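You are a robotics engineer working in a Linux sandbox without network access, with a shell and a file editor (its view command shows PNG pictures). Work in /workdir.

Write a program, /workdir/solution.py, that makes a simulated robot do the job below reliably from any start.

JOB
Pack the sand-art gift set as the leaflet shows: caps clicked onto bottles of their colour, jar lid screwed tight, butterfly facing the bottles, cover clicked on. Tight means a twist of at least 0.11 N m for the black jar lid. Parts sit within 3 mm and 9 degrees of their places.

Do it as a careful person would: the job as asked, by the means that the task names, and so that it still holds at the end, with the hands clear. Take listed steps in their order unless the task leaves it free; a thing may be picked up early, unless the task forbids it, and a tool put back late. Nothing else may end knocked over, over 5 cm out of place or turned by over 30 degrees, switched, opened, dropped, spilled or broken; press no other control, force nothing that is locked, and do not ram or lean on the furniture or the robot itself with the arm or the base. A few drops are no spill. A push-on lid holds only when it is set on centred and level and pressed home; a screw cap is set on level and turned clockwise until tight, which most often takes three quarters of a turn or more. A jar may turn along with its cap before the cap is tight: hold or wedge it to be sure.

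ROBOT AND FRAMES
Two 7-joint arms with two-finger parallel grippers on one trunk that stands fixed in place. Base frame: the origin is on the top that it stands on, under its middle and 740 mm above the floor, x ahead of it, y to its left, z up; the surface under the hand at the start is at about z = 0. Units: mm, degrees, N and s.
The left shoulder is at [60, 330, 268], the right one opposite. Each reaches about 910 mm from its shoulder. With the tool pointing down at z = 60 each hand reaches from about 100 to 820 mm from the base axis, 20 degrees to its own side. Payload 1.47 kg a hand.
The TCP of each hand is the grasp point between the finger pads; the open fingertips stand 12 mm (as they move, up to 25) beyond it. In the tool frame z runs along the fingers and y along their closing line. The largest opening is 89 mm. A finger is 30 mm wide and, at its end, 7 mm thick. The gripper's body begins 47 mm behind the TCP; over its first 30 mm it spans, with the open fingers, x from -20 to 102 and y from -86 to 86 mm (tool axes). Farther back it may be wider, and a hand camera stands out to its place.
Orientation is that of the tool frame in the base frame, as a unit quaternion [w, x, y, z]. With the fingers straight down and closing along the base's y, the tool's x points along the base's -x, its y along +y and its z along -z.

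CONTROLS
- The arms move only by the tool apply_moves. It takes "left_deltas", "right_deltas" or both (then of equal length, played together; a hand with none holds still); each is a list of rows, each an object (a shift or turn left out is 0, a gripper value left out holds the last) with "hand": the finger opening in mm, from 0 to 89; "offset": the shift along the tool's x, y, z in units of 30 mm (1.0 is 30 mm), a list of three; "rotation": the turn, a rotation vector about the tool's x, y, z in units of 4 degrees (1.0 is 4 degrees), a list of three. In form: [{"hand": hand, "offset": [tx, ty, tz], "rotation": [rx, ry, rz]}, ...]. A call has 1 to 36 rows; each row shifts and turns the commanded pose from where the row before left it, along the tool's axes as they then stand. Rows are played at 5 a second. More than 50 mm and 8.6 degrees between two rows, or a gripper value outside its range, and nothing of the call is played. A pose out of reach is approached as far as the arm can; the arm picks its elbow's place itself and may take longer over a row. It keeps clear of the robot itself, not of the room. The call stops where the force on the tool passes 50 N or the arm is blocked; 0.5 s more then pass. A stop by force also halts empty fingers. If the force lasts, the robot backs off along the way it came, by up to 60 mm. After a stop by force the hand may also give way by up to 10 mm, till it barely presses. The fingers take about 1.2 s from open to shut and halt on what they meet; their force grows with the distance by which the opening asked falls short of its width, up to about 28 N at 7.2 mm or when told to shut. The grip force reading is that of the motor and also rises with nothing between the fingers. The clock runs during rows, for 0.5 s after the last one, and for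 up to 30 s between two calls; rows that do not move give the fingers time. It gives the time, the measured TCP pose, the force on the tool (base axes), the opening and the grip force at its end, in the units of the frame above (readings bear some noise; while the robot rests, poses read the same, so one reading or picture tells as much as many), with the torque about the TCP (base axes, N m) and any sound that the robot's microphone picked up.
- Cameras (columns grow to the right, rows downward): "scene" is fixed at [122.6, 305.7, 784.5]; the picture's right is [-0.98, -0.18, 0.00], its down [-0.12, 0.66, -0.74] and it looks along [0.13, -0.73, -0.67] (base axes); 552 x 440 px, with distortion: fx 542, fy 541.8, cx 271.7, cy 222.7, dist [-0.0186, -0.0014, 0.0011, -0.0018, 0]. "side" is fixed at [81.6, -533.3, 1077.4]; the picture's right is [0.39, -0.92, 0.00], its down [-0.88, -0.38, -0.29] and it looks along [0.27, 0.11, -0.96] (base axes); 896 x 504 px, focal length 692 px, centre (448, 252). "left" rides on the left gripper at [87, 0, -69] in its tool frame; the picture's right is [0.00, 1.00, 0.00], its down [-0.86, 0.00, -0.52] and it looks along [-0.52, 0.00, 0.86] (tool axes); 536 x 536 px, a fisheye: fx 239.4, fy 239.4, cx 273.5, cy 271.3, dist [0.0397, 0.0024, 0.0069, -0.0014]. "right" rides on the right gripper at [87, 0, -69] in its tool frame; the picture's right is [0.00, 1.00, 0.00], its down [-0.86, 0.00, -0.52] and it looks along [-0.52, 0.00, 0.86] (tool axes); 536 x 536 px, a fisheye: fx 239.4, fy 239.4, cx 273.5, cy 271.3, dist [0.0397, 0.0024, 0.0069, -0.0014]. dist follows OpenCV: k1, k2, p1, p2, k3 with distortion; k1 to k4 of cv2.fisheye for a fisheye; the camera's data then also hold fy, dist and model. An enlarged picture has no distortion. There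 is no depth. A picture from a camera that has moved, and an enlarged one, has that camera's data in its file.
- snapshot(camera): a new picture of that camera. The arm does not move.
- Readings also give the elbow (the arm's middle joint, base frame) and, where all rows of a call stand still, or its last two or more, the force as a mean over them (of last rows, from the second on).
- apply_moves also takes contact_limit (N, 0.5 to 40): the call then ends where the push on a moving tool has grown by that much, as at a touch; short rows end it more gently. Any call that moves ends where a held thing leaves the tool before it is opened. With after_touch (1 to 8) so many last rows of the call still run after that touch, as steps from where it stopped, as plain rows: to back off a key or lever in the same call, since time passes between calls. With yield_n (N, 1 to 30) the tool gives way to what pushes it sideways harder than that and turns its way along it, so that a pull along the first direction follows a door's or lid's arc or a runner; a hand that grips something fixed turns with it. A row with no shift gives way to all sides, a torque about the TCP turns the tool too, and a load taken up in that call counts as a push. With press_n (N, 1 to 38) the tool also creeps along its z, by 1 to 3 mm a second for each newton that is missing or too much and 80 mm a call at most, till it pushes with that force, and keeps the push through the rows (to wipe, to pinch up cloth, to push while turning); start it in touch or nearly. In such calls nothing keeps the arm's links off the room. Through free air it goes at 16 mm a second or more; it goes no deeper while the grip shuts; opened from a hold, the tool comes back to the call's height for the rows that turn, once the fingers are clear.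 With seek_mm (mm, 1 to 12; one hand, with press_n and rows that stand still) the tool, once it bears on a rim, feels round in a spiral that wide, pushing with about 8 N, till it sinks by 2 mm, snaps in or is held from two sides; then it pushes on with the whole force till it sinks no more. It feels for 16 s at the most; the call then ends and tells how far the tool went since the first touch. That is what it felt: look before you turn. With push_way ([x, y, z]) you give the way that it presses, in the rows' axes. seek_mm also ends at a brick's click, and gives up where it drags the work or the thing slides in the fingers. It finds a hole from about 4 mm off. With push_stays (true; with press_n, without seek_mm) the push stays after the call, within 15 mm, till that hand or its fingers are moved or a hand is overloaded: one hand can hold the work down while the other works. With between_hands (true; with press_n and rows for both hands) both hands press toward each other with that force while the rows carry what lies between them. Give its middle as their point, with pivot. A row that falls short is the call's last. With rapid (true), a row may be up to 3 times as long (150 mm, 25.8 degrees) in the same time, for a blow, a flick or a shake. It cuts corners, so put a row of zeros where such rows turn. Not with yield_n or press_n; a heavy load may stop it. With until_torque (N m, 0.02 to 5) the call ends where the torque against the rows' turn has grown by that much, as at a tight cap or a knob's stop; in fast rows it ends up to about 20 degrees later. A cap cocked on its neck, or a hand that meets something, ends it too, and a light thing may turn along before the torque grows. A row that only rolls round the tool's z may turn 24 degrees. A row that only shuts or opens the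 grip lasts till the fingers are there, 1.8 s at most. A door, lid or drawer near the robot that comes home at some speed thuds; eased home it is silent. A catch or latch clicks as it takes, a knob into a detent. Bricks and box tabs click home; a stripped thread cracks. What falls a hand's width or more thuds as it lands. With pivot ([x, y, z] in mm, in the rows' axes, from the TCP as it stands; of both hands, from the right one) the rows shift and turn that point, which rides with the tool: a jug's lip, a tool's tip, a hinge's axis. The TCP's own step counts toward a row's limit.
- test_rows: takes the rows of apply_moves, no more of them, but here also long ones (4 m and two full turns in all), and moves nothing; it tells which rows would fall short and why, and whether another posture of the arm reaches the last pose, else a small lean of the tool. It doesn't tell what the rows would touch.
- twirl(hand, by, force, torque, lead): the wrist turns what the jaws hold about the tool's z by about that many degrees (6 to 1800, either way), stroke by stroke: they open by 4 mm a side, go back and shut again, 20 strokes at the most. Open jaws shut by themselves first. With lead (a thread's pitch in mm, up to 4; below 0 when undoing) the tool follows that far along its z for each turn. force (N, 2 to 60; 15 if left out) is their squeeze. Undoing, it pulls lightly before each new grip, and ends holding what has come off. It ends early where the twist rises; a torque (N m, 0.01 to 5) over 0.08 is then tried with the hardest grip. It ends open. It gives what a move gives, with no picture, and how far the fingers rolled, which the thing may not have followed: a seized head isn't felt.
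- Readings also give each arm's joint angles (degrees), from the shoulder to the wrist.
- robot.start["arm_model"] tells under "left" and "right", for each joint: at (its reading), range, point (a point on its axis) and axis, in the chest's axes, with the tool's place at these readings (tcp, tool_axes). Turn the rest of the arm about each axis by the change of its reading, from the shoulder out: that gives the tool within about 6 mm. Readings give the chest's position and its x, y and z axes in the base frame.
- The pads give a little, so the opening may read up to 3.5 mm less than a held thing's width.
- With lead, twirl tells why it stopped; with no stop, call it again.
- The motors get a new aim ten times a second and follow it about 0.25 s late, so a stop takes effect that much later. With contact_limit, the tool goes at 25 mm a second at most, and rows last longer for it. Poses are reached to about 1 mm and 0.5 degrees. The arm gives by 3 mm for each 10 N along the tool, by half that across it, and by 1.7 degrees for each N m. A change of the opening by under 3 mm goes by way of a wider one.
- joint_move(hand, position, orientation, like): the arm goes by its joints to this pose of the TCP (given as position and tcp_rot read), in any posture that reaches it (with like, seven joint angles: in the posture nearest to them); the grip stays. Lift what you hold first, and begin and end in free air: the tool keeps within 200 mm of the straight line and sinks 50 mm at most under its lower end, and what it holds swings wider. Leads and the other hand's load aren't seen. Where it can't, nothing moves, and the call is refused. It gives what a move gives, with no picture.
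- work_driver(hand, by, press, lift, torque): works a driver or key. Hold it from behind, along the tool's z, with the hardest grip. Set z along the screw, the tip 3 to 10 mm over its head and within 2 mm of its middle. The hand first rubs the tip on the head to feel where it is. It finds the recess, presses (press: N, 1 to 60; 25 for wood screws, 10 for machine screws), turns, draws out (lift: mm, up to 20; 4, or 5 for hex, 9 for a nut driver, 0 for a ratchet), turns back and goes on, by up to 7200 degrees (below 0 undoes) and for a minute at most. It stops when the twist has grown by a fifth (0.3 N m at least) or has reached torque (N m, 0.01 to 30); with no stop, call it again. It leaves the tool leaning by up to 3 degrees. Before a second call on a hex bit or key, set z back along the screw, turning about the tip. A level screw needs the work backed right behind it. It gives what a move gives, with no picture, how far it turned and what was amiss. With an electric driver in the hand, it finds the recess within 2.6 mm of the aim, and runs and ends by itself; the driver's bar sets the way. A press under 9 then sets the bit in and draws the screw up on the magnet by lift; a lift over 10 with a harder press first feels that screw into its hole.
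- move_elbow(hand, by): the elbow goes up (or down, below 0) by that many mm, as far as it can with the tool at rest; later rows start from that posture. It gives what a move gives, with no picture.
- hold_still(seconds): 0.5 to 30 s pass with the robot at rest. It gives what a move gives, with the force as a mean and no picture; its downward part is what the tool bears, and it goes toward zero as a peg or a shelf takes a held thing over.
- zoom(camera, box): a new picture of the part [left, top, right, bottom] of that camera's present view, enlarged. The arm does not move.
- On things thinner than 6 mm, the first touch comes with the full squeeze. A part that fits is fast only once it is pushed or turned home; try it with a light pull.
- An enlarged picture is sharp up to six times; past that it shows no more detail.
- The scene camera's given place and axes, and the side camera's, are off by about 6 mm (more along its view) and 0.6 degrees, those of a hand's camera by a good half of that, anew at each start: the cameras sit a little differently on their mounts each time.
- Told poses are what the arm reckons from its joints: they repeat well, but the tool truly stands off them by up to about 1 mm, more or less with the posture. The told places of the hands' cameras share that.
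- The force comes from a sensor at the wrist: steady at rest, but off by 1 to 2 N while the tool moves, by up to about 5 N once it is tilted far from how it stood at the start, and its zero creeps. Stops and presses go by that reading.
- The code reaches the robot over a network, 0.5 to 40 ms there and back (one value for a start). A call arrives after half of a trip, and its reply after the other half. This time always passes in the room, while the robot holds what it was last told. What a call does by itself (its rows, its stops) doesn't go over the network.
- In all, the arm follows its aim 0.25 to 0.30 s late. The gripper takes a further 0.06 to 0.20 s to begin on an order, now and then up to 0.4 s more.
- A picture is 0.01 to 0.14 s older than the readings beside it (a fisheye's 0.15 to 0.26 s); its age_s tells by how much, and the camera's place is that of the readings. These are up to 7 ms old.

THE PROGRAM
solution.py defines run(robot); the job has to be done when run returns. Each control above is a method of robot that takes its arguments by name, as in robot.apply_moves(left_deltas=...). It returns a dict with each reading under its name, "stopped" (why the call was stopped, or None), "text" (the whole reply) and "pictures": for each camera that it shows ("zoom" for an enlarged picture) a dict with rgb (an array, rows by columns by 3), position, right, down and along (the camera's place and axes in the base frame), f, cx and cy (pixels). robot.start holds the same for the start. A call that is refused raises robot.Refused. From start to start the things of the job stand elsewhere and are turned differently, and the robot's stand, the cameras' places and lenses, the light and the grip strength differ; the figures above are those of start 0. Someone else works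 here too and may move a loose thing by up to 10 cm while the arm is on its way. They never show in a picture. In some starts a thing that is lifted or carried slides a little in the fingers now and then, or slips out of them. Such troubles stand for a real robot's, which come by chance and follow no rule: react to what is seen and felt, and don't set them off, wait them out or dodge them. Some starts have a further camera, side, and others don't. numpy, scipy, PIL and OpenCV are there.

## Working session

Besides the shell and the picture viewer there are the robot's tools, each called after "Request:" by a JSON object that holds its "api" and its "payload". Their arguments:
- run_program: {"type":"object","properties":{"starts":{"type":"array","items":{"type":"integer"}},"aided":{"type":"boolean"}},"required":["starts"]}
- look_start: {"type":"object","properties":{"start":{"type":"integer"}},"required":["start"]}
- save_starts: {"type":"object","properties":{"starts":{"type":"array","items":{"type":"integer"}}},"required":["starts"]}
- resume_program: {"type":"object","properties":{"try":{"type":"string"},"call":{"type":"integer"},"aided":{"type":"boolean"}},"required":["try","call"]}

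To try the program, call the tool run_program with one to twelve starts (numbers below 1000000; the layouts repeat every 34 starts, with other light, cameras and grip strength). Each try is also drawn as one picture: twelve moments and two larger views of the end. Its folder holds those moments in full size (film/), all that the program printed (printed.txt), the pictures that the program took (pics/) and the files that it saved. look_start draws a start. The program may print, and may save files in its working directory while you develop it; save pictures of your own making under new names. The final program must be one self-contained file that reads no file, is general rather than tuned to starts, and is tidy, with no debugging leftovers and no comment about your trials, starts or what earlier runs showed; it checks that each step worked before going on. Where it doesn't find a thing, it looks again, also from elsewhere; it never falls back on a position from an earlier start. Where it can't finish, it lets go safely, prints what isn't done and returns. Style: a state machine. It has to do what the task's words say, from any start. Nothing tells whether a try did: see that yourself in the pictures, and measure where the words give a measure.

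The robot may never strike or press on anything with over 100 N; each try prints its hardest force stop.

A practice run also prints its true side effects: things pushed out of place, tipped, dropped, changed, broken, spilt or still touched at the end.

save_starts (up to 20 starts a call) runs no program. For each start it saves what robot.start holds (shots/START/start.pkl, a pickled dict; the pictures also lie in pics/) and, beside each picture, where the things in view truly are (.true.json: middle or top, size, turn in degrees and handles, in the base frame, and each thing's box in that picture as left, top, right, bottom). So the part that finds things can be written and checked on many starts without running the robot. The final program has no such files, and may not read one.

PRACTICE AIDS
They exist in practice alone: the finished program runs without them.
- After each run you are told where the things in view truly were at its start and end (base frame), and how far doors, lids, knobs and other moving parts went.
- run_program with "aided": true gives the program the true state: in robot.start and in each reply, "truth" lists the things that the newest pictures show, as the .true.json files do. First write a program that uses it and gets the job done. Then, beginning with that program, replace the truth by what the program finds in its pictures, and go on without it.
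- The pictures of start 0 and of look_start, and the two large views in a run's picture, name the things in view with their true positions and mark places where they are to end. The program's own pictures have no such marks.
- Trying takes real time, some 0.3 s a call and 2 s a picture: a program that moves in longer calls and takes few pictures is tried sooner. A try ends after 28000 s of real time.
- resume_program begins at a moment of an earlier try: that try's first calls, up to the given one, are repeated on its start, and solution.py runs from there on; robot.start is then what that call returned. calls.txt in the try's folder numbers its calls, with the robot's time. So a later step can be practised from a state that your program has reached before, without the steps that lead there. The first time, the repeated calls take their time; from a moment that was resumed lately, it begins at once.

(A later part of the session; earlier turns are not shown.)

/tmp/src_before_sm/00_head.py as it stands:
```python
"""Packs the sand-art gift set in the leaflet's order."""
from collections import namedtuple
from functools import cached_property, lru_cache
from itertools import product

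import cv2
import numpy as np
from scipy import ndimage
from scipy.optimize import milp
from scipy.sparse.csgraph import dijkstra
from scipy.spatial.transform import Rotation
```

```bash
cd /workdir; cat src/70_scout.py
```

```text
# ---------------------------------------------------------------- keeping track of the parts

LOOKOUTS = np.array([  # the camera's place and what it looks at, in the tray's frame
    [(-40, 0, 330), (0, 0, 0)], [(-60, 210, 330), (-20, 240, 0)], [(-190, 280, 310), (-240, 290, 0)],
    [(-170, 50, 310), (-230, 40, 0)], [(-200, -200, 310), (-290, -220, 0)],
    [(-40, -210, 310), (-30, -220, 0)], [(110, -255, 300), (170, -270, 0)]], float)
TRAY_LOOKOUTS = np.array([*([80 * heading(bearing) + 230 * UP, TRAY_TOP * UP] for bearing in (250, 180, 110)),
                          *LOOKOUTS[[0, 1, 3, 5]]])
LEVELS = (0, MAT_TOP, WELL_FLOOR, TRAY_TOP)
Fit = namedtuple("Fit", "pose edges paint")


class Scout:
    """Finds the parts with the working arm's camera."""

    def __init__(self, world):
        self.world, self.arm, self.white, self.surveys = world, world.arm, None, 0

    def go_to_lookout(self, eye, target):
        shifts = np.array(list(product((0, 40), (0, 40), (0, 30))))
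        tray = self.world.room.tray
        self.world.look_from(tray.at(target), tray.at(eye + shifts), np.linalg.norm(shifts, axis=1))

    def tray_views(self, lookouts):
        views = []
        for eye, target in lookouts:
            self.go_to_lookout(eye, target)
            views.append(self.arm.zoom(self.world.room.tray.at(TRAY_TOP * UP), 115))
        return views

    def evidence(self, views):
        return [Evidence(view, self.white) for view in views]

    def finder(self, part, evidence):
        others = [(other.paint, solid) for other in self.world.parts
                  if other is not part and (other is not part.host or other.paint == part.paint or not other.packed)
                  for solid in (other.solids[:1] if other.shape is COVER else other.solids)]
        return Finder(part, evidence, self.world.room.painted + others, self.world.room)

    def screens(self, part):
        """What may hide the part's edges."""
        others = [solid for other in self.world.parts if other is not part for solid in other.solids]
        return self.world.room.furniture + [self.world.room.mat] + others

    def survey(self):
        """Looks over the whole work place, each time from other places, and finds the loose parts anew."""
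        room, loose = self.world.room, [part for part in self.world.parts if not part.packed]
        shift, views = 45 * heading(100 * self.surveys) * (self.surveys > 0), []
        self.surveys += 1
        for eye, target in LOOKOUTS:
            self.go_to_lookout(eye + shift, target)
            views.append(self.arm.snapshot())
            self.world.unknown = [room.work_area]
        for part in loose:
            part.move_to(None)
        self.white = white_point(views, room)
        evidence, grid = self.evidence(views), room.tray.at(level_grid((-400, -335), (280, 400), 0, 5))
        for kind in (Slab, Turned):
            offers = [(part, match) for part in loose if isinstance(part.shape, kind)
                      for match in self.offers(part, evidence, grid)]
            for part, match in share_out(offers).items() if offers else ():
                part.move_to(match.pose)
        self.world.unknown = []

    def offers(self, part, evidence, grid):
        """Where the part may be. A place counts for little once a close look has not found it there."""
        finder = self.finder(part, evidence)
        matches = finder.search(grid, 10, 2)
        if part.may_seat:
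            matches.append(finder.match(self.world.seat(part)))
        for match in matches:
            if match.share > 0.05:
                yield match._replace(score=match.score * 0.1 ** part.misses_at(match.pose))

    def inspect(self, part):
        """Pins the part's pose down from close by. Tells whether it is there; a second look asks for less."""
        views = self.world.close_views(part, 2)
        pose, edges, paint = self.best_fit(part, views)
        note("inspect", part, pose, edges=edges, paint=paint)
        slack = 0.15 if part.misses_at(part.pose) else 0
        if min(edges, paint) < 0.35 - slack or edges + paint < 1 - 2 * slack:
            part.not_at.append(part.middle)
            return False
        at_rest = settled(part.shape, pose, self.world.room.tray.p[2])
        if at_rest:
            pose = fit_pose(views, part.shape, at_rest, ON_LEVEL, self.screens(part), 2.2)[0]
        part.move_to(pose, exact=True)
        note("settled", part, pose)
        return True

    def best_fit(self, part, views):
        """The pose near the part's last one that edges and paint bear out best, and how well each does."""
        shape, screens, finder = part.shape, self.screens(part), self.finder(part, self.evidence(views))
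        hard = self.world.room.grounds + [solid for other in self.world.parts
                                          if other.packed and other is not part.host for solid in other.solids]

        def fit(guess, reach):
            pose, edges = fit_pose(views, shape, guess, ANY_WAY, screens, reach)
            sunk = -clearance(pose.at(shape.skin.points), 0, hard)
            return Fit(pose, edges - 0.08 * max(sunk - 2, 0), finder.match(pose).share)

        def best_of(guesses):
            return max((fit(guess, reach) for guess in guesses for reach in (5, 2.2)), key=lambda f: f.edges + f.paint)

        matches = finder.search(part.middle * [1, 1, 0] + level_grid((-24, -24), (24, 24), 0, 4), 1, 4)
        matches += [finder.improve(match.pose.at(shape.middle), match.pose.R @ spin(0, 180), False)
                    for match in matches[:1] if 45 < match.pose.tilt < 135]
        seats = [self.world.seat(part)] if part.may_seat and self.world.off_seat(part)[0] < 25 else []
        best = best_of([part.pose, *seats, *(match.pose for match in matches)])
        for lean in (25, 14):
            if best.edges < 0.68 and isinstance(shape, Turned):
                jolts = [np.append(rise * UP, lean * heading(a)) for rise in (-7, 0, 7) for a in range(0, 360, 45)]
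                best = best_of([best.pose, *(nudged(shape, best.pose, jolt) for jolt in jolts)])
        return best

    def refit(self, part, spread):
        """The part's pose as it shows from where the hand stands; None if it is not there."""
        self.arm.rest()
        view = self.arm.zoom(part.middle, part.shape.size + 18)
        pose, edges = fit_pose([view], part.shape, part.pose, spread, self.screens(part), 3.5)
        paint = self.finder(part, self.evidence([view])).match(pose).share
        note("refit", part, pose, edges=edges, paint=paint, shift=pose.at(part.shape.middle) - part.middle)
        return None if paint < 0 and edges + paint / 2 < 0.4 else pose if edges > 0.35 else part.pose

    def gone(self, parts, views):
        """Those of the parts that the views show not to be where they were."""
        evidence = self.evidence(views)
        shares = [self.finder(part, evidence).improve(part.middle, part.pose.R, part.pose.tilt < 1).share
                  for part in parts]
        note("gone", None, None, shares={part.name: round(float(share), 2) for part, share in zip(parts, shares)})
        return [part for part, share in zip(parts, shares) if share < -0.25]

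    def in_hand(self, part, hold, view):
        """The hold as the view shows it: the part may have slid down, or swung between the fingers."""
        down = unit(-UP @ view.tool.R * [1, 0, 1])
        pads = Pose((0, 0, fingertip(hold.width) - 7))

        def slid(x):
            shift = x[0] * down + x[1] * np.cross(Y, down) + x[2] * Y
            return (pads + shift) @ Pose((0, 0, 0), spin(1, x[3]) @ spin(0, x[4])) @ pads.inverse() @ hold.pose

        def fit(guess, spread, reach):
            x, share = fit_edges([view], part.shape, lambda x, _: view.tool @ slid(guess + x), spread, reach)
            return share, guess + x

        unmoved = fit(np.zeros(5), [0.4, 0.4, 0.2, 0.4, 0.3], 1.8)[0]
        share, x = max((fit(np.array([slide, 0, 0, swing, 0]), [3, 0.4, 0.2, 3, 0.3], 4)
                        for slide, swing in product((0, 6, 12), (0, -14, 14))),
                       key=lambda found: found[0] - 0.01 * abs(found[1][3]))
        note("in hand", part, view.tool @ hold.pose, unmoved=unmoved, share=share, x=x)
        return hold._replace(pose=slid(x)) if share - 0.01 * abs(x[3]) > unmoved + 0.15 else hold

    def seat_shift(self, part, hold, view):
        """How far the part's seat shows off its reckoned place, as the arm stands."""
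        screens = self.screens(part.host or part) + part.shape.solids(view.tool @ hold.pose)
        screens = [solid for solid in screens if solid is not self.world.room.insert]
        shape, pose = (part.host.shape, part.host.pose) if part.host else (TrayTop(), self.world.room.tray)
        x, share = fit_edges([view], shape, lambda x, _: pose + (*x, 0), [1, 1], 2.5, solids=screens)
        note("seat", None, None, share=share, x=x)
        return np.append(x, 0) * (share > 0.35)


def settled(shape, pose, ground):
    """The pose at rest on something level, if it is nearly that."""
    tilt = min(shape.rests, key=lambda rest: abs(rest - pose.tilt))
    axis = spin(2, np.degrees(np.arctan2(pose.axis[1], pose.axis[0]))) @ spin(1, tilt) @ UP
    middle, R = pose.at(shape.middle), shortest_turn(pose.axis, axis) @ pose.R
    rests = [resting(shape, np.append(middle[:2], ground + level), R) for level in LEVELS]
    nearest = min(rests, key=lambda rest: abs(rest.at(shape.middle)[2] - middle[2]))
    return nearest if abs(tilt - pose.tilt) < 11 and abs(nearest.at(shape.middle)[2] - middle[2]) < 3 else None
```

```bash
cd /workdir; cat src/65_world.py
```

```text
# ---------------------------------------------------------------- what is known of the parts


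class Part:
    """A piece of the set. Its seat is a pose in the tray's frame, or in that of the part it goes on."""

    def __init__(self, name, shape, paint, seat, host=None):
        self.name, self.shape, self.paint, self.seat, self.host = name, shape, paint, Pose(seat), host
        self.packed = self.fastened = self.staged = False
        self.tries, self.not_at = 0, []
        self.move_to(None)

    def move_to(self, pose, exact=False):
        self.pose, self.exact, self.solids = pose, exact, self.shape.solids(pose) if pose else []

    @property
    def middle(self):
        return self.pose.at(self.shape.middle)

    def misses_at(self, pose):
        """How often it was looked for in vain at about this place."""
        return sum(np.linalg.norm(pose.at(self.shape.middle) - place) < 20 for place in self.not_at)

    @property
    def may_seat(self):
        return self.host is None or self.host.packed


def gift_set():
    """The parts in the leaflet's order."""
    def well(name, z=WELL_FLOOR):
        return (*WELLS[name][:2], z)

    bottles = [Part(f"{colour} bottle", BOTTLE, colour, well(colour)) for colour in COLOURS]
    caps = [Part(f"{host.paint} cap", CAP, host.paint, (0, 0, 44), host) for host in bottles]
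    jar = Part("jar", JAR, "gold", well("jar"))
    return [*bottles, *caps, jar, Part("lid", LID, "black", (0, 0, 34), jar),
            Part("funnel", FUNNEL, "orange", well("funnel", TRAY_TOP - 14)),
            Part("tube", TUBE, "sticks", well("tube")), Part("brush", BRUSH, "teal", well("brush")),
            Part("card", CARD, "lime", (56, 0, WELL_FLOOR)), Part("cover", COVER, "purple", (0, 0, WELL_FLOOR))]


class World:
    """The room, the parts and the arms, and the moves that the working arm can make among them."""

    def __init__(self, room, parts, arm, idle_arm):
        self.room, self.parts, self.arm, self.idle_arm = room, parts, arm, idle_arm
        self.unknown = [room.work_area]

    def obstacles(self, *ignored):
        """What stands on the ground, and the places where anything may be till a survey tells."""
        parts = [solid for part in self.parts if part not in ignored for solid in part.solids]
        return self.room.furniture + parts + self.unknown + self.idle_arm.solids()

    def space(self, carried=None, hold=None):
        load = load_balls(carried.shape, hold.pose) if hold else ()
        return Space(self.arm, self.room.grounds + self.obstacles(carried), self.arm.width, load)

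    def go_to(self, posture, carried=None, hold=None):
        self.arm.travel(posture, self.space(carried, hold), self.room.tray.at((-80, 20, 260)))

    def seat(self, part):
        frame = self.room.tray if part.host is None else Pose(part.host.pose.p, self.room.tray.R)
        return frame @ part.seat

    def off_seat(self, part):
        """How far a part is from its seat: sideways, upward and in degrees."""
        seat = self.seat(part)
        shift = part.pose.p - seat.p
        turned = min(np.linalg.norm(turn_of(part.pose.R @ twin.R.T)) for twin in part.shape.twins(seat, 2))
        return np.linalg.norm(shift[:2]), shift[2], turned

    def source(self, part, spare, own_solids=()):
        return Site(self.arm, part.shape, part.shape.twins(part.pose, 1.5 * spare), self.room.supports,
                    self.obstacles(part), spare=spare, own_solids=own_solids)

    def home(self, part):
        grounds = self.room.grounds + (part.host.solids if part.host else [])
        return Site(self.arm, part.shape, part.shape.twins(self.seat(part)), grounds,
                    self.obstacles(part, part.host))

    def stage(self, part, tilt, roll_step=180):
        """Roomy places to leave the part at this tilt; if lying, then handy to be stood up."""
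        solids, poses, costs = self.obstacles(part), [], []
        space = Space(self.arm, self.room.grounds + solids, 40)
        for (spot, cost), yaw in product(free_spots(self.room, solids, part.pose.p), range(0, 360, 30)):
            pose = resting(part.shape, spot, spin(2, yaw) @ spin(1, tilt))
            poses += part.shape.twins(pose, roll_step) if tilt else [pose]
            if tilt > 45:
                righting = Pose(spot + 45 * UP, tool_axes(yaw, 55))
                cost += min(space.best_posture(righting, READY)[1], 100)
                cost += 5 * max(15 - space.hand_gap([righting])[0], 0)
            costs += [cost] * (len(poses) - len(costs))
        if not poses:
            raise Trouble(f"no room to put the {part.name} down")
        return Site(self.arm, part.shape, poses, self.room.grounds, solids, np.array(costs) - min(costs))

    def best_from(self, source, part):
        """The best move from the source: to the part's seat, or to where it is easier to take."""
        shape, tilt = part.shape, part.pose.tilt
        holds = [hold for hold in shape.holds if shape.can_seat(hold)]
        best = best_move(holds, source, self.home(part)) if part.host is None or tilt < 10 else None
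        best, least = (best._replace(seats=True), best.cost) if best else (None, np.inf)
        goals = [(50, 0)] + [(80, shape.lean)] * (tilt > shape.lean > 0)
        goals += [(150 if rest > tilt - 15 else 100, rest) for rest in shape.rests[1:] if rest < tilt + 15]
        for extra, goal in goals:
            extra += 300 * (part.staged and abs(goal - tilt) < 15)
            move = best_move(shape.holds, source, self.stage(part, goal)) if least > extra + 80 else None
            if move and move.cost + extra < least:
                best, least = move, move.cost + extra
        return best

    def rescue(self, part):
        """A move that pinches a part to get it out of a tight corner."""
        tilt = min(part.shape.rests, key=lambda rest: abs(rest - part.pose.tilt))
        swept = [solid for depth in (0, 6, 12) for solid in part.shape.solids(part.pose + -depth * UP)]
        return best_move(part.shape.pinches, self.source(part, 8.0, swept), self.stage(part, tilt, 30))

    def plan(self, part):
        """The best move for the part. Where there is none, the fingers and the arm make do with less room."""
        for self.arm.self_margin in SELF_MARGINS:
            moves = (self.best_from(self.source(part, spare), part) for spare in SPARE_OPENINGS)
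            move = next(filter(None, moves), None)
            if isinstance(part.shape, Turned) and (move is None or move.hold.cost >= POOR_HOLD):
                move = min(filter(None, (move, self.rescue(part))), key=lambda move: move.cost, default=None)
            if move:
                return move
        return None

    def doubtful(self, part, move):
        """A part whose place is known only roughly, and which the move passes narrowly or which may bar it."""
        for other in self.parts:
            if other is not part and other.pose and not other.exact:
                if move is None:
                    if other.solids[-1].distance(part.middle) < 80:
                        return other
                    continue
                tools = [station.tool + lift * UP for station in (move.take, move.put) for lift in (0, 20, 40)]
                if Space(self.arm, other.solids, move.take.opening).hand_gap(tools).min() < 11:
                    return other
        return None

    def plan_put(self, part, hold, may_seat):
        """The rest of a move for a part that is in the hand already."""
        if may_seat and part.shape.can_seat(hold):
            station = self.home(part).best_station(hold)
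            if station:
                return Move(hold, None, station, station.cost, True)
        for tilt in part.shape.rests:
            station = self.stage(part, tilt, 30).best_station(hold)
            if station:
                return Move(hold, None, station, station.cost, False)
        raise Trouble(f"no way to put the {part.name} down")

    def viewpoint(self, target, eyes, costs):
        """The best posture in which the arm's camera looks at the target from one of the eyes."""
        space, rolls = self.space(), np.arange(0, 360, 20)
        tools = [tool_for_view(eye, target, roll) for eye in eyes for roll in rolls]
        costs = np.repeat(costs, len(rolls)) + 0.5 * angle_between([tool.axis for tool in tools], -UP)
        gaps = space.hand_gap(tools)
        costs = np.where(gaps > TRAVEL_MARGIN + 4, costs + np.maximum(35 - gaps, 0), np.inf)
        best, least = None, np.inf
        for i in np.argsort(costs):
            if costs[i] + 12 >= least:
                break
            posture, cost = space.best_posture(tools[i], self.arm.q)
            if cost + costs[i] < least:
                best, least = posture, cost + costs[i]
        if best is None:
            raise Trouble("no place to look from")
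        return best

    def look_from(self, target, eyes, costs):
        for _ in range(3):
            try:
                self.go_to(self.viewpoint(target, eyes, costs))
                return self.arm.rest()
            except NoWay:
                self.arm.shunned.append(self.arm.goal)
        raise Trouble("no way to a place to look from")

    def close_views(self, part, count):
        """Enlarged views of the part from sides that differ."""
        shape, middle = part.shape, part.middle
        bearings, slopes = np.array(list(product(range(0, 360, 30), (20, 32, 44)))).T
        eyes = middle + (150 + shape.size) * (spin(2, bearings) @ spin(1, slopes))[..., 2]
        points, solids = part.pose.at(shape.skin.points[::5]), self.obstacles(part)
        costs = np.array([-200 * in_sight(eye, points, solids).mean() for eye in eyes]) - 1.5 * slopes
        views = []
        for _ in range(count):
            self.look_from(middle, eyes, costs)
            views.append(self.arm.zoom(middle, shape.size + 24))
            costs += 3 * np.maximum(55 - angle_between(eyes - middle, views[-1].pose.p - middle), 0)
        return views


def tool_for_view(eye, target, roll):
    """The tool's pose in which the camera sees the target from the eye, a little above the fingers."""
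    along = unit(target - eye)
    down = unit(heading(roll) - along * (heading(roll) @ along))
    return Pose(eye, np.column_stack([np.cross(down, along), down, along]) @ spin(0, -15)) @ CAMERA_MOUNT.inverse()
```

```bash
cd /workdir; cat src/00_head.py src/20_body.py src/30_motion.py
```

```text
"""Packs the sand-art gift set in the leaflet's order."""
from collections import namedtuple
from enum import Enum
from functools import cached_property, lru_cache
from itertools import product

import cv2
import numpy as np
from scipy import ndimage
from scipy.optimize import milp
from scipy.sparse.csgraph import dijkstra
from scipy.spatial.transform import Rotation
# ---------------------------------------------------------------- the robot's body

SHOULDERS = {"left": np.array([60.0, 330.0, 268.0]), "right": np.array([60.0, -330.0, 268.0])}
JOINT_SIGNS = {"left": np.array([-1, 1, -1, 1, -1, 1, -1]), "right": np.ones(7)}
JOINT_LOW = np.array([-175, -116, -175, -3, -175, -95, -175])
JOINT_HIGH = np.array([175, 118, 175, 181, 175, 178, 175])
LINK_OFFSETS = np.array([(0, 0, 0), (0, 0, 0), (0, 0, 293), (52.5, 0, 0), (-77.5, 0, 342.5),
                         (0, 0, 0), (-76, 0, 97), (0, 0, 150)], float)
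LINK_CAPSULES = [  # link, the path of its middle line, radius
    (1, [(0, 0, 0), (0, 82, 0), (0, 82, 105), (0, 0, 105)], 53),
    (1, [(0, 0, 140), (0, 0, 220)], 46),
    (2, [(0, 0, -55), (52, 8, 0), (52, -40, 0)], 47),
    (3, [(0, -80, 0), (-77, -78, 85), (-77, 0, 85)], 46),
    (3, [(-77, 0, 120), (-77, 0, 180)], 41),
    (4, [(0, -12, -140), (0, -56, -80), (0, -56, -35)], 36),
    (5, [(0, -54, 0), (0, 16, 0)], 40),
    (5, [(-38, 0, 0), (-76, 0, 0), (-76, 0, 85)], 43),
]
COLUMN_BALLS = np.array([  # from the table up to a shoulder
    (21, 0, 27, 58), (12, 0, 68, 66), (3, 0, 143, 63), (0, 0, 189, 58), (0, 0, 261, 58), (-60, 0, 25, 48)], float)
TRUNK = [Solid(Pose((0, 0, 0)), (-120, -50, 0), (80, 50, 190)), Solid(Pose((0, 0, 0)), (-160, -35, 0), (0, 35, 950))]
FULLY_OPEN = 89.0
CAMERA_MOUNT = Pose((86.7, 0, -69.3), spin(1, -31.1) @ spin(2, 90))


def link_balls():
    balls = []
    for link, path, radius in LINK_CAPSULES:
        path = np.array(path, float)
        balls.append((link, *path[0], radius))
        for a, b in zip(path, path[1:]):
            steps = int(np.ceil(np.linalg.norm(b - a) / 42))
            balls += [(link, *(a + (b - a) * (k + 1) / steps), radius) for k in range(steps)]
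    balls = np.array(balls)
    return balls[:, 0].astype(int), balls[:, 1:4], balls[:, 4]


BALL_LINKS, BALL_CENTRES, BALL_RADII = link_balls()


def fingertip(width):
    """How far the fingertips stand beyond the TCP at this opening."""
    return np.sqrt(55 ** 2 - (width / 2 - 9) ** 2) - 30


def knuckle_at(width):
    return np.array([0, np.interp(width, [0, 25, 50, 89], [43, 54, 65, 78]),
                     np.interp(width, [0, 25, 50, 89], [-42, -48, -54, -68])])


def hand_balls(width):
    """Balls (x, y, z, radius) that cover the gripper closely, in the tool frame."""
    tip, half, knuckle = fingertip(width), width / 2, knuckle_at(width)
    pin = np.array([0, half + 9, tip - 47])
    finger = [(x, half + 3.5, tip - z, 3.5) for x in (-12, -4, 4, 12) for z in (3.3, 11, 20, 34)]
    finger += [(x, half + y, tip - 0.3, 0.3) for x in (-14.7, 14.7) for y in (0.3, 6.7)]
    finger += [(x, half + 7, tip - z, 6) for x in (-3, 3) for z in (16, 30)]
    finger += [(*(pin + x * X), 10) for x in (-5, 5)] + [(*(pin + knuckle) / 2, 10), (*knuckle, 11)]
    side = finger + [(x, y, -55, 10) for x in (-11, 21) for y in (14, 42)]
    side += [(4, 22, -88, 31), (0, 12, -125, 38), (-46, 7, -91, 12), (-46, 7, -110, 12)]
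    middle = [(0, 0, -160, 39), (0, -42, -165, 12), (91, 0, -82, 21), (68, 0, -101, 9), (50, 0, -112, 9)]
    side = np.array(side, float)
    return np.vstack([side, side * [1, -1, 1, 1], middle])


def guard_balls(width):
    """The coarser balls that the robot keeps clear of its own body."""
    tip, half = fingertip(width), width / 2
    side = np.array([(0, half - 3, tip - 16, 26), (0, half + 11, tip - 40, 21), (*knuckle_at(width), 13), (7, 19, -86, 46)])
    return np.vstack([side, side * [1, -1, 1, 1], (93, 0, -85, 22), (-42, 0, -100, 16), (0, 0, -150, 42)])


def hand_solids(tool, width):
    """Boxes that cover what the hand's camera sees of the hand."""
    tip, half = fingertip(width), width / 2
    boxes = [((-20, -95, -140), (36, 95, -44))]
    for side in (-1, 1):
        for x, y0, y1, z0, z1 in ((17, half - 1, half + 9, tip - 44, tip + 2),
                                  (11, half, half + 16, tip - 44, tip - 8),
                                  (17, max(half - 20, 0), half + 45, -50, tip - 38)):
            boxes.append(((-x, min(side * y0, side * y1), z0), (x, max(side * y0, side * y1), z1)))
    return [Solid(tool, *box) for box in boxes]


def link_frames(side, q):
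    """Origins and axes of the seven links and the tool, for rows of joint angles."""
    q = np.atleast_2d(q) * JOINT_SIGNS[side]
    p, R = np.tile(SHOULDERS[side], (len(q), 1)), np.tile(np.eye(3), (len(q), 1, 1))
    origins, axes = [], []
    for i, offset in enumerate(LINK_OFFSETS):
        p = p + R @ offset
        R = R @ (spin(2, 180) if i == 7 else spin(2 - i % 2, q[:, i]))
        origins.append(p)
        axes.append(R)
    return np.stack(origins, 1), np.stack(axes, 1)


def tool_pose(side, q):
    origins, axes = link_frames(side, q)
    return Pose(origins[0, 7], axes[0, 7])


def body_balls(side, q, carried):
    """Centres of the arm's balls, and of the balls that ride with the tool."""
    origins, axes = link_frames(side, q)
    centres = BALL_CENTRES * [1, JOINT_SIGNS[side][0], 1]
    arm = origins[:, BALL_LINKS] + np.einsum("nbij,bj->nbi", axes[:, BALL_LINKS], centres)
    hand = origins[:, 7, None] + carried[:, :3] @ axes[:, 7].transpose(0, 2, 1)
    return arm, hand


def postures(side, pose, step=4.0):
    """The joint angles that put the tool at the pose, sampled over the last joint."""
    q7 = np.arange(-170.0, 171.0, step)
    R6 = pose.R @ spin(2, 180 - q7)
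    wrist = pose.at(-LINK_OFFSETS[7]) - R6 @ LINK_OFFSETS[6] - SHOULDERS[side]
    upper, fore = LINK_OFFSETS[2] + LINK_OFFSETS[3], LINK_OFFSETS[4]
    cosine = (np.sum(wrist ** 2, 1) - upper @ upper - fore @ fore) / (
        2 * np.linalg.norm(upper) * np.linalg.norm(fore))
    u = unit(wrist)
    ux, uz = np.sum(u * R6[..., 0], 1), np.sum(u * R6[..., 2], 1)
    found = []
    with np.errstate(invalid="ignore", divide="ignore"):
        q4 = np.degrees(np.arccos(cosine) + np.arctan2(upper[0], upper[2]) - np.arctan2(fore[0], fore[2]))
        v = unit(spin(1, -q4) @ upper + fore)
        for flip in (1, -1):
            q6 = -np.degrees(np.arctan2(ux, uz) + flip * np.arccos(v[:, 2] / np.hypot(ux, uz)))
            R5 = R6 @ spin(1, -q6)
            z = R5[..., 2]
            x = (u - v[:, 2:] * z) / v[:, :1]
            R4 = np.stack([x, np.cross(z, x), z], -1)
            q5 = np.degrees(np.arctan2(np.sum(R4[..., 1] * R5[..., 0], 1), np.sum(x * R5[..., 0], 1)))
            R3 = R4 @ spin(1, -q4)
            for s in (1, -1):
                q1, q2, q3 = np.degrees([np.arctan2(s * R3[:, 1, 2], s * R3[:, 0, 2]),
                                         s * np.arccos(R3[:, 2, 2]),
                                         np.arctan2(s * R3[:, 2, 1], -s * R3[:, 2, 0])])
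                found.append(np.column_stack([q1, q2, q3, q4, q5, (q6 + 180) % 360 - 180, q7]))
    q = np.vstack(found) * JOINT_SIGNS[side]
    return q[np.all((q > JOINT_LOW + 4) & (q < JOINT_HIGH - 1), 1)]


def follow(side, q, pose, steps=3):
    """Where rows of joint angles end up when the tool goes to a nearby pose with the least motion."""
    q = np.array(q, float, ndmin=2)
    for k in range(steps + 2):
        origins, axes = link_frames(side, q)
        spins = np.stack([axes[:, i, :, 2 - i % 2] for i in range(7)], 1) * JOINT_SIGNS[side][:, None]
        jacobian = np.concatenate([np.cross(spins, origins[:, 7:] - origins[:, :7]) / 300, spins], 2)
        error = np.hstack([(pose.p - origins[:, 7]) / 300,
                           np.radians(turn_of(pose.R @ axes[:, 7].transpose(0, 2, 1)))])
        gram = jacobian.transpose(0, 2, 1) @ jacobian + 1e-4 * np.eye(6)
        change = (jacobian @ np.linalg.solve(gram, error[..., None]))[..., 0]
        q += np.degrees(change) / max(steps - k, 1)
    return q


def self_gap(side, arm, hand, radii):
    """The least gap between parts of one arm that can meet."""
    def between(a, ra, b, rb):
        square = np.sum(a * a, 2)[:, :, None] + np.sum(b * b, 2)[:, None] - 2 * a @ b.transpose(0, 2, 1)
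        return (np.sqrt(np.maximum(square, 0)) - ra[:, None] - rb).min((1, 2))

    near, fore, far = BALL_LINKS <= 1, (BALL_LINKS == 3) | (BALL_LINKS == 4), BALL_LINKS >= 4
    column = COLUMN_BALLS[None, :, :3] + SHOULDERS[side] * [1, 1, 0]
    outer, outer_radii = np.concatenate([arm[:, far], hand], 1), np.append(BALL_RADII[far], radii)
    return np.min([between(outer, outer_radii, column, COLUMN_BALLS[:, 3]),
                   between(outer, outer_radii, arm[:, near], BALL_RADII[near]),
                   between(hand, radii, arm[:, fore], BALL_RADII[fore])], 0)
# ---------------------------------------------------------------- planning and moving


class Trouble(Exception):
    """A step did not work."""


class NoWay(Trouble):
    """The arm cannot get to where it was sent."""


class Space:
    """The room that one arm has, with a given opening and load."""

    def __init__(self, arm, solids, width, load=()):
        self.arm, self.side, self.solids = arm, arm.side, solids
        self.carried, self.guard = (np.vstack([balls(width), np.reshape(load, (-1, 4))])
                                    for balls in (hand_balls, guard_balls))

    def hand_gap(self, poses):
        p, R = np.array([o.p for o in poses]), np.array([o.R for o in poses])
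        centres = p[:, None] + self.carried[:, :3] @ R.transpose(0, 2, 1)
        return clearance(centres, self.carried[:, 3], self.solids)

    def link_gap(self, q):
        """What the links have to spare, for rows of joint angles."""
        arm, hand = body_balls(self.side, q, self.guard)
        return np.minimum(clearance(arm, BALL_RADII, self.solids) - LINK_MARGIN,
                          self_gap(self.side, arm, hand, self.guard[:, 3]) - self.arm.self_margin)

    def gaps(self, q):
        hand = body_balls(self.side, q, self.carried)[1]
        return self.link_gap(q), clearance(hand, self.carried[:, 3], self.solids)

    def best_posture(self, pose, near, onward=()):
        """A posture for the pose from which straight moves also reach the onward poses, and its cost."""
        q = postures(self.side, pose)
        costs = 0.25 * joint_distance(q, near) + np.linalg.norm((q - q.clip(EASY_LOW, EASY_HIGH)) * STRAIN, axis=1)
        costs += sum(3 * np.maximum(40 - joint_distance(q, other), 0) for other in self.arm.shunned)
        best = (None, np.inf)
        for batch in np.split(np.argsort(costs)[:48], (6, 20)):
            if not len(batch) or costs[batch[0]] >= best[1]:
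                break
            end, spare = q[batch], self.link_gap(q[batch])
            for goal in onward:
                if np.any(spare > 0):
                    end = follow(self.side, end, goal)
                    inside = np.all((end > JOINT_LOW + 2) & (end < JOINT_HIGH - 1), 1)
                    inside &= np.linalg.norm(link_frames(self.side, end)[0][:, 7] - goal.p, axis=1) < 1
                    spare = np.where(inside, np.minimum(spare, self.link_gap(end)), -1)
            total = np.where(spare > 0, costs[batch] + 2 * np.maximum(20 - spare, 0), np.inf)
            best = min(best, (q[batch[np.argmin(total)]], total.min()), key=lambda pair: pair[1])
        return best

    def route(self, start, goal, hub):
        """Postures that lead from start to goal along free straight lines in joint space.

        Detours rise and draw toward the hub. Away from both ends, the hand keeps a wide berth if it can.
        """
        ends = np.array([start, goal])
        tight = np.minimum(np.array(self.gaps(ends)) - 1, [[0], [TRAVEL_MARGIN]])

        def tolls(q):
            apart = np.maximum(np.abs(q[:, None] - ends).max(2) - 5, 0)
            links, hand = self.gaps(q)
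            free = ((links > np.minimum((tight[0] + 0.3 * apart).min(1), 0))
                    & (hand > np.minimum((tight[1] + 0.3 * apart).min(1), TRAVEL_MARGIN)))
            wanted = np.minimum((tight[1] + 0.8 * apart).min(1), BERTH)
            return np.where(free, np.maximum(wanted - hand, 0), np.inf)

        def line_toll(a, b):
            q = np.linspace(a, b, int(np.abs(b - a).max() / 1.5) + 2)
            return tolls(q).sum() if np.isfinite(tolls(q[::5])).all() else np.inf

        if line_toll(start, goal) < 10:
            return [goal]
        for stops, scatter in ((3, 0), (8, 15), (16, 30)):
            seeds = np.linspace(start, goal, stops)
            seeds = np.vstack([ends, seeds + self.arm.dice.normal(0, scatter, seeds.shape) / JOINT_WEIGHTS])
            nodes = detours(self.side, seeds[2:] if scatter == 0 else seeds, hub)
            path = cheapest_path(np.vstack([ends, nodes[tolls(nodes) < 12]]), line_toll)
            if path:
                return path
        raise NoWay("no free way for the arm")


LINK_MARGIN, TRAVEL_MARGIN, BERTH, SELF_MARGINS = 10.0, 16.0, 42.0, (5.0, 1.0, -2.0)
JOINT_WEIGHTS = np.array([1, 1, 1, 1, 0.7, 0.7, 0.35])
GIVE = np.array([0.15, 0.15, 0.3])  # mm for each newton on the tool
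EASY_LOW, EASY_HIGH = np.array([(-70, -60, -25, 0, -25, 35, -150), (70, 60, 25, 168, 25, 120, 150)])
STRAIN = np.array([1, 1, 1, 3, 1, 3, 1])  # what a degree outside the easy range costs


def joint_distance(a, b):
    return np.linalg.norm((a - b) * JOINT_WEIGHTS, axis=-1)


def detours(side, q, hub):
    """Postures with the tool higher, or nearer to the hub, than in these, and the wrist well bent."""
    pulls, lifts = np.array(list(product((0, 0.2, 0.5, 1), (0, 40, 90, 160))) * len(q)).T[..., None]
    least_bend, q = min(q[:2, 5].min() - 3, 20), np.repeat(q, len(lifts) // len(q), 0)
    origins, axes = link_frames(side, q)
    q = follow(side, q, Pose(origins[:, 7] + pulls * (hub - origins[:, 7]) + lifts * UP, axes[:, 7]), 6)
    return q[np.all((q > JOINT_LOW + 4) & (q < JOINT_HIGH - 2), 1) & (q[:, 5] > least_bend)]


def cheapest_path(nodes, line_toll):
    """The nodes that lead from the first to the second. Only promising lines are asked for their toll."""
    def shortest(lengths):
        onward, path = dijkstra(lengths, indices=1, return_predecessors=True)[1], [0]
        while onward[path[-1]] >= 0:
            path.append(onward[path[-1]])
        return list(zip(path, path[1:]))

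    lengths = joint_distance(nodes[:, None], nodes) + 15
    known = np.zeros(lengths.shape, bool)
    for _ in range(250):
        untried = [line for line in shortest(np.where(known, lengths, 1.2 * lengths)) if not known[line]]
        for i, j in untried:
            lengths[i, j] = lengths[j, i] = lengths[i, j] + line_toll(nodes[i], nodes[j])
            known[i, j] = known[j, i] = True
        if not untried:
            break
    return [nodes[j] for _, j in shortest(np.where(known, lengths, np.inf))]


class Arm:
    """One arm: its latest readings, its moves, and the postures in which a step has just gone wrong."""

    def __init__(self, robot, side):
        self.robot, self.side = robot, side
        self.mount_error, self.sounds = np.zeros(6), ""
        self.shunned, self.self_margin, self.dice = [], SELF_MARGINS[0], np.random.default_rng(0)
        self.read(robot.start)
        self.aim, self.goal, self.free_force = self.pose, self.q, self.force
        self.first_view = self.view_in(robot.start, side)

    def read(self, reply):
        def value(name):
            return np.array(reply[f"{self.side}_{name}"], float)

        self.pose = Pose(value("position"), Rotation.from_quat(np.roll(value("tcp_rot"), -1)).as_matrix())
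        self.force, self.torque, self.q = value("contact_force"), value("torque"), value("joint angles")
        self.width, self.squeeze = float(value("gripper_width")), float(value("grip_force"))
        self.stopped, self.text = reply.get("stopped"), reply["text"]
        self.sounds += str(reply.get("heard") or "")

    def solids(self):
        """Cylinders that cover the arm as it stands."""
        centres = body_balls(self.side, self.q, np.zeros((1, 4)))[0][0]
        return ([Solid.cylinder(Pose(p), r, -r, r) for p, r in zip(centres[::2], BALL_RADII[::2] + 12)]
                + [Solid.cylinder(self.pose, 112, -170, 30),
                   Solid.cylinder(Pose(SHOULDERS[self.side]), 64, -SHOULDERS[self.side][2], 0)])

    def rows_to(self, goal, step):
        """Rows that take the commanded pose straight to the goal."""
        shift, twist = goal.p - self.aim.p, turn_of(self.aim.R.T @ goal.R)
        n = int(max(1, np.ceil(np.linalg.norm(shift) / step), np.ceil(np.linalg.norm(twist) / 8)))
        return [{"offset": (shift @ self.aim.R @ turn(twist * k / n) / n / 30).tolist(),
                 "rotation": (twist / n / 4).tolist()} for k in range(n)]

    def play(self, rows, **options):
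        self.read(self.robot.apply_moves(**{self.side + "_deltas": rows}, **options))

    def line(self, goal, step=25.0, **options):
        """Moves the tool straight to the goal. Tells whether it got there without a stop."""
        rows = self.rows_to(goal, step)
        for k in range(0, len(rows), 36):
            self.play(rows[k:k + 36], **options)
            if self.stopped or "out of reach" in self.text:
                self.aim = self.pose
                return False
        self.aim = goal
        return True

    def place(self, goal):
        """Moves the tool to the goal, and makes up for what it falls short."""
        if not self.line(goal, contact_limit=10):
            raise Trouble("the hand was stopped in free air")
        miss = goal.p - self.pose.p
        if np.linalg.norm(miss) > 0.25:
            self.line(goal + miss)
            self.aim = goal

    def lower(self, goal, force, step=3.0):
        """Lowers the tool toward the goal till it meets this force. Tells how far short it stopped."""
        self.line(goal, step, contact_limit=force)
        return self.pose.p[2] - goal.p[2]

    def press(self, force, rows=({},) * 5, **options):
        """Pushes straight down with this force while the rows are played."""
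        self.play(list(rows), press_n=force, push_way=(-UP @ self.pose.R).tolist(), **options)

    def ease(self):
        """Takes the push off after a press."""
        self.play([{"offset": ((self.force - self.free_force) @ self.pose.R * GIVE / 30).tolist()}])
        self.aim = self.pose

    def tare(self):
        """Takes the force at rest as zero, and listens anew."""
        self.rest()
        self.free_force, self.sounds = self.force, ""

    def heard_click(self):
        return "snap" in self.sounds or "click" in self.sounds

    def grip(self, width):
        self.play([{"hand": float(np.clip(width, 0, FULLY_OPEN))}])

    def rest(self, seconds=0.5):
        self.read(self.robot.hold_still(seconds=seconds))

    def view_in(self, reply, name):
        return View(reply["pictures"][name], self.pose.p, self.width, self.mount_error)

    def snapshot(self):
        return self.view_in(self.robot.snapshot(camera=self.side), self.side)

    def zoom(self, target, radius):
        """An enlarged view of a ball round the target."""
        lens, local = self.first_view, camera_on(self.pose, self.mount_error).local(target)
        half = np.clip(lens.focal[0] * radius / np.linalg.norm(local), 45, 150)
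        middle = np.clip(lens.project(lens.pose.at(local)), half + 1, len(lens.rgb) - half - 1)
        box = np.round(np.append(middle - half, middle + half)).astype(int).tolist()
        return self.view_in(self.robot.zoom(camera=self.side, box=box), "zoom")

    def travel(self, goal, space, hub):
        """Takes the arm to a posture through free air."""
        self.goal = goal
        for _ in range(4):
            if all(self.hop_to(q) for q in space.route(self.q, goal, hub)):
                return
        raise NoWay("the arm does not get there")

    def hop_to(self, goal):
        """Goes straight in joint space, in shorter hops where long ones are refused. Tells whether it got there."""
        length = np.max(np.abs(goal - self.q) * JOINT_WEIGHTS)
        if length < 55:
            pose = tool_pose(self.side, goal)
            try:
                self.read(self.robot.joint_move(
                    hand=self.side, position=pose.p.tolist(), like=goal.tolist(),
                    orientation=np.roll(Rotation.from_matrix(pose.R).as_quat(), 1).tolist()))
            except self.robot.Refused:
                if length < 6:
                    return False
            else:
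                self.aim = self.pose if self.stopped else pose
                if self.stopped:
                    raise Trouble("the arm was stopped on its way")
                return joint_distance(self.q, goal) < 40
        return all(self.hop_to(q) for q in np.linspace(self.q, goal, max(int(length / 45), 1) + 2)[1:])
```

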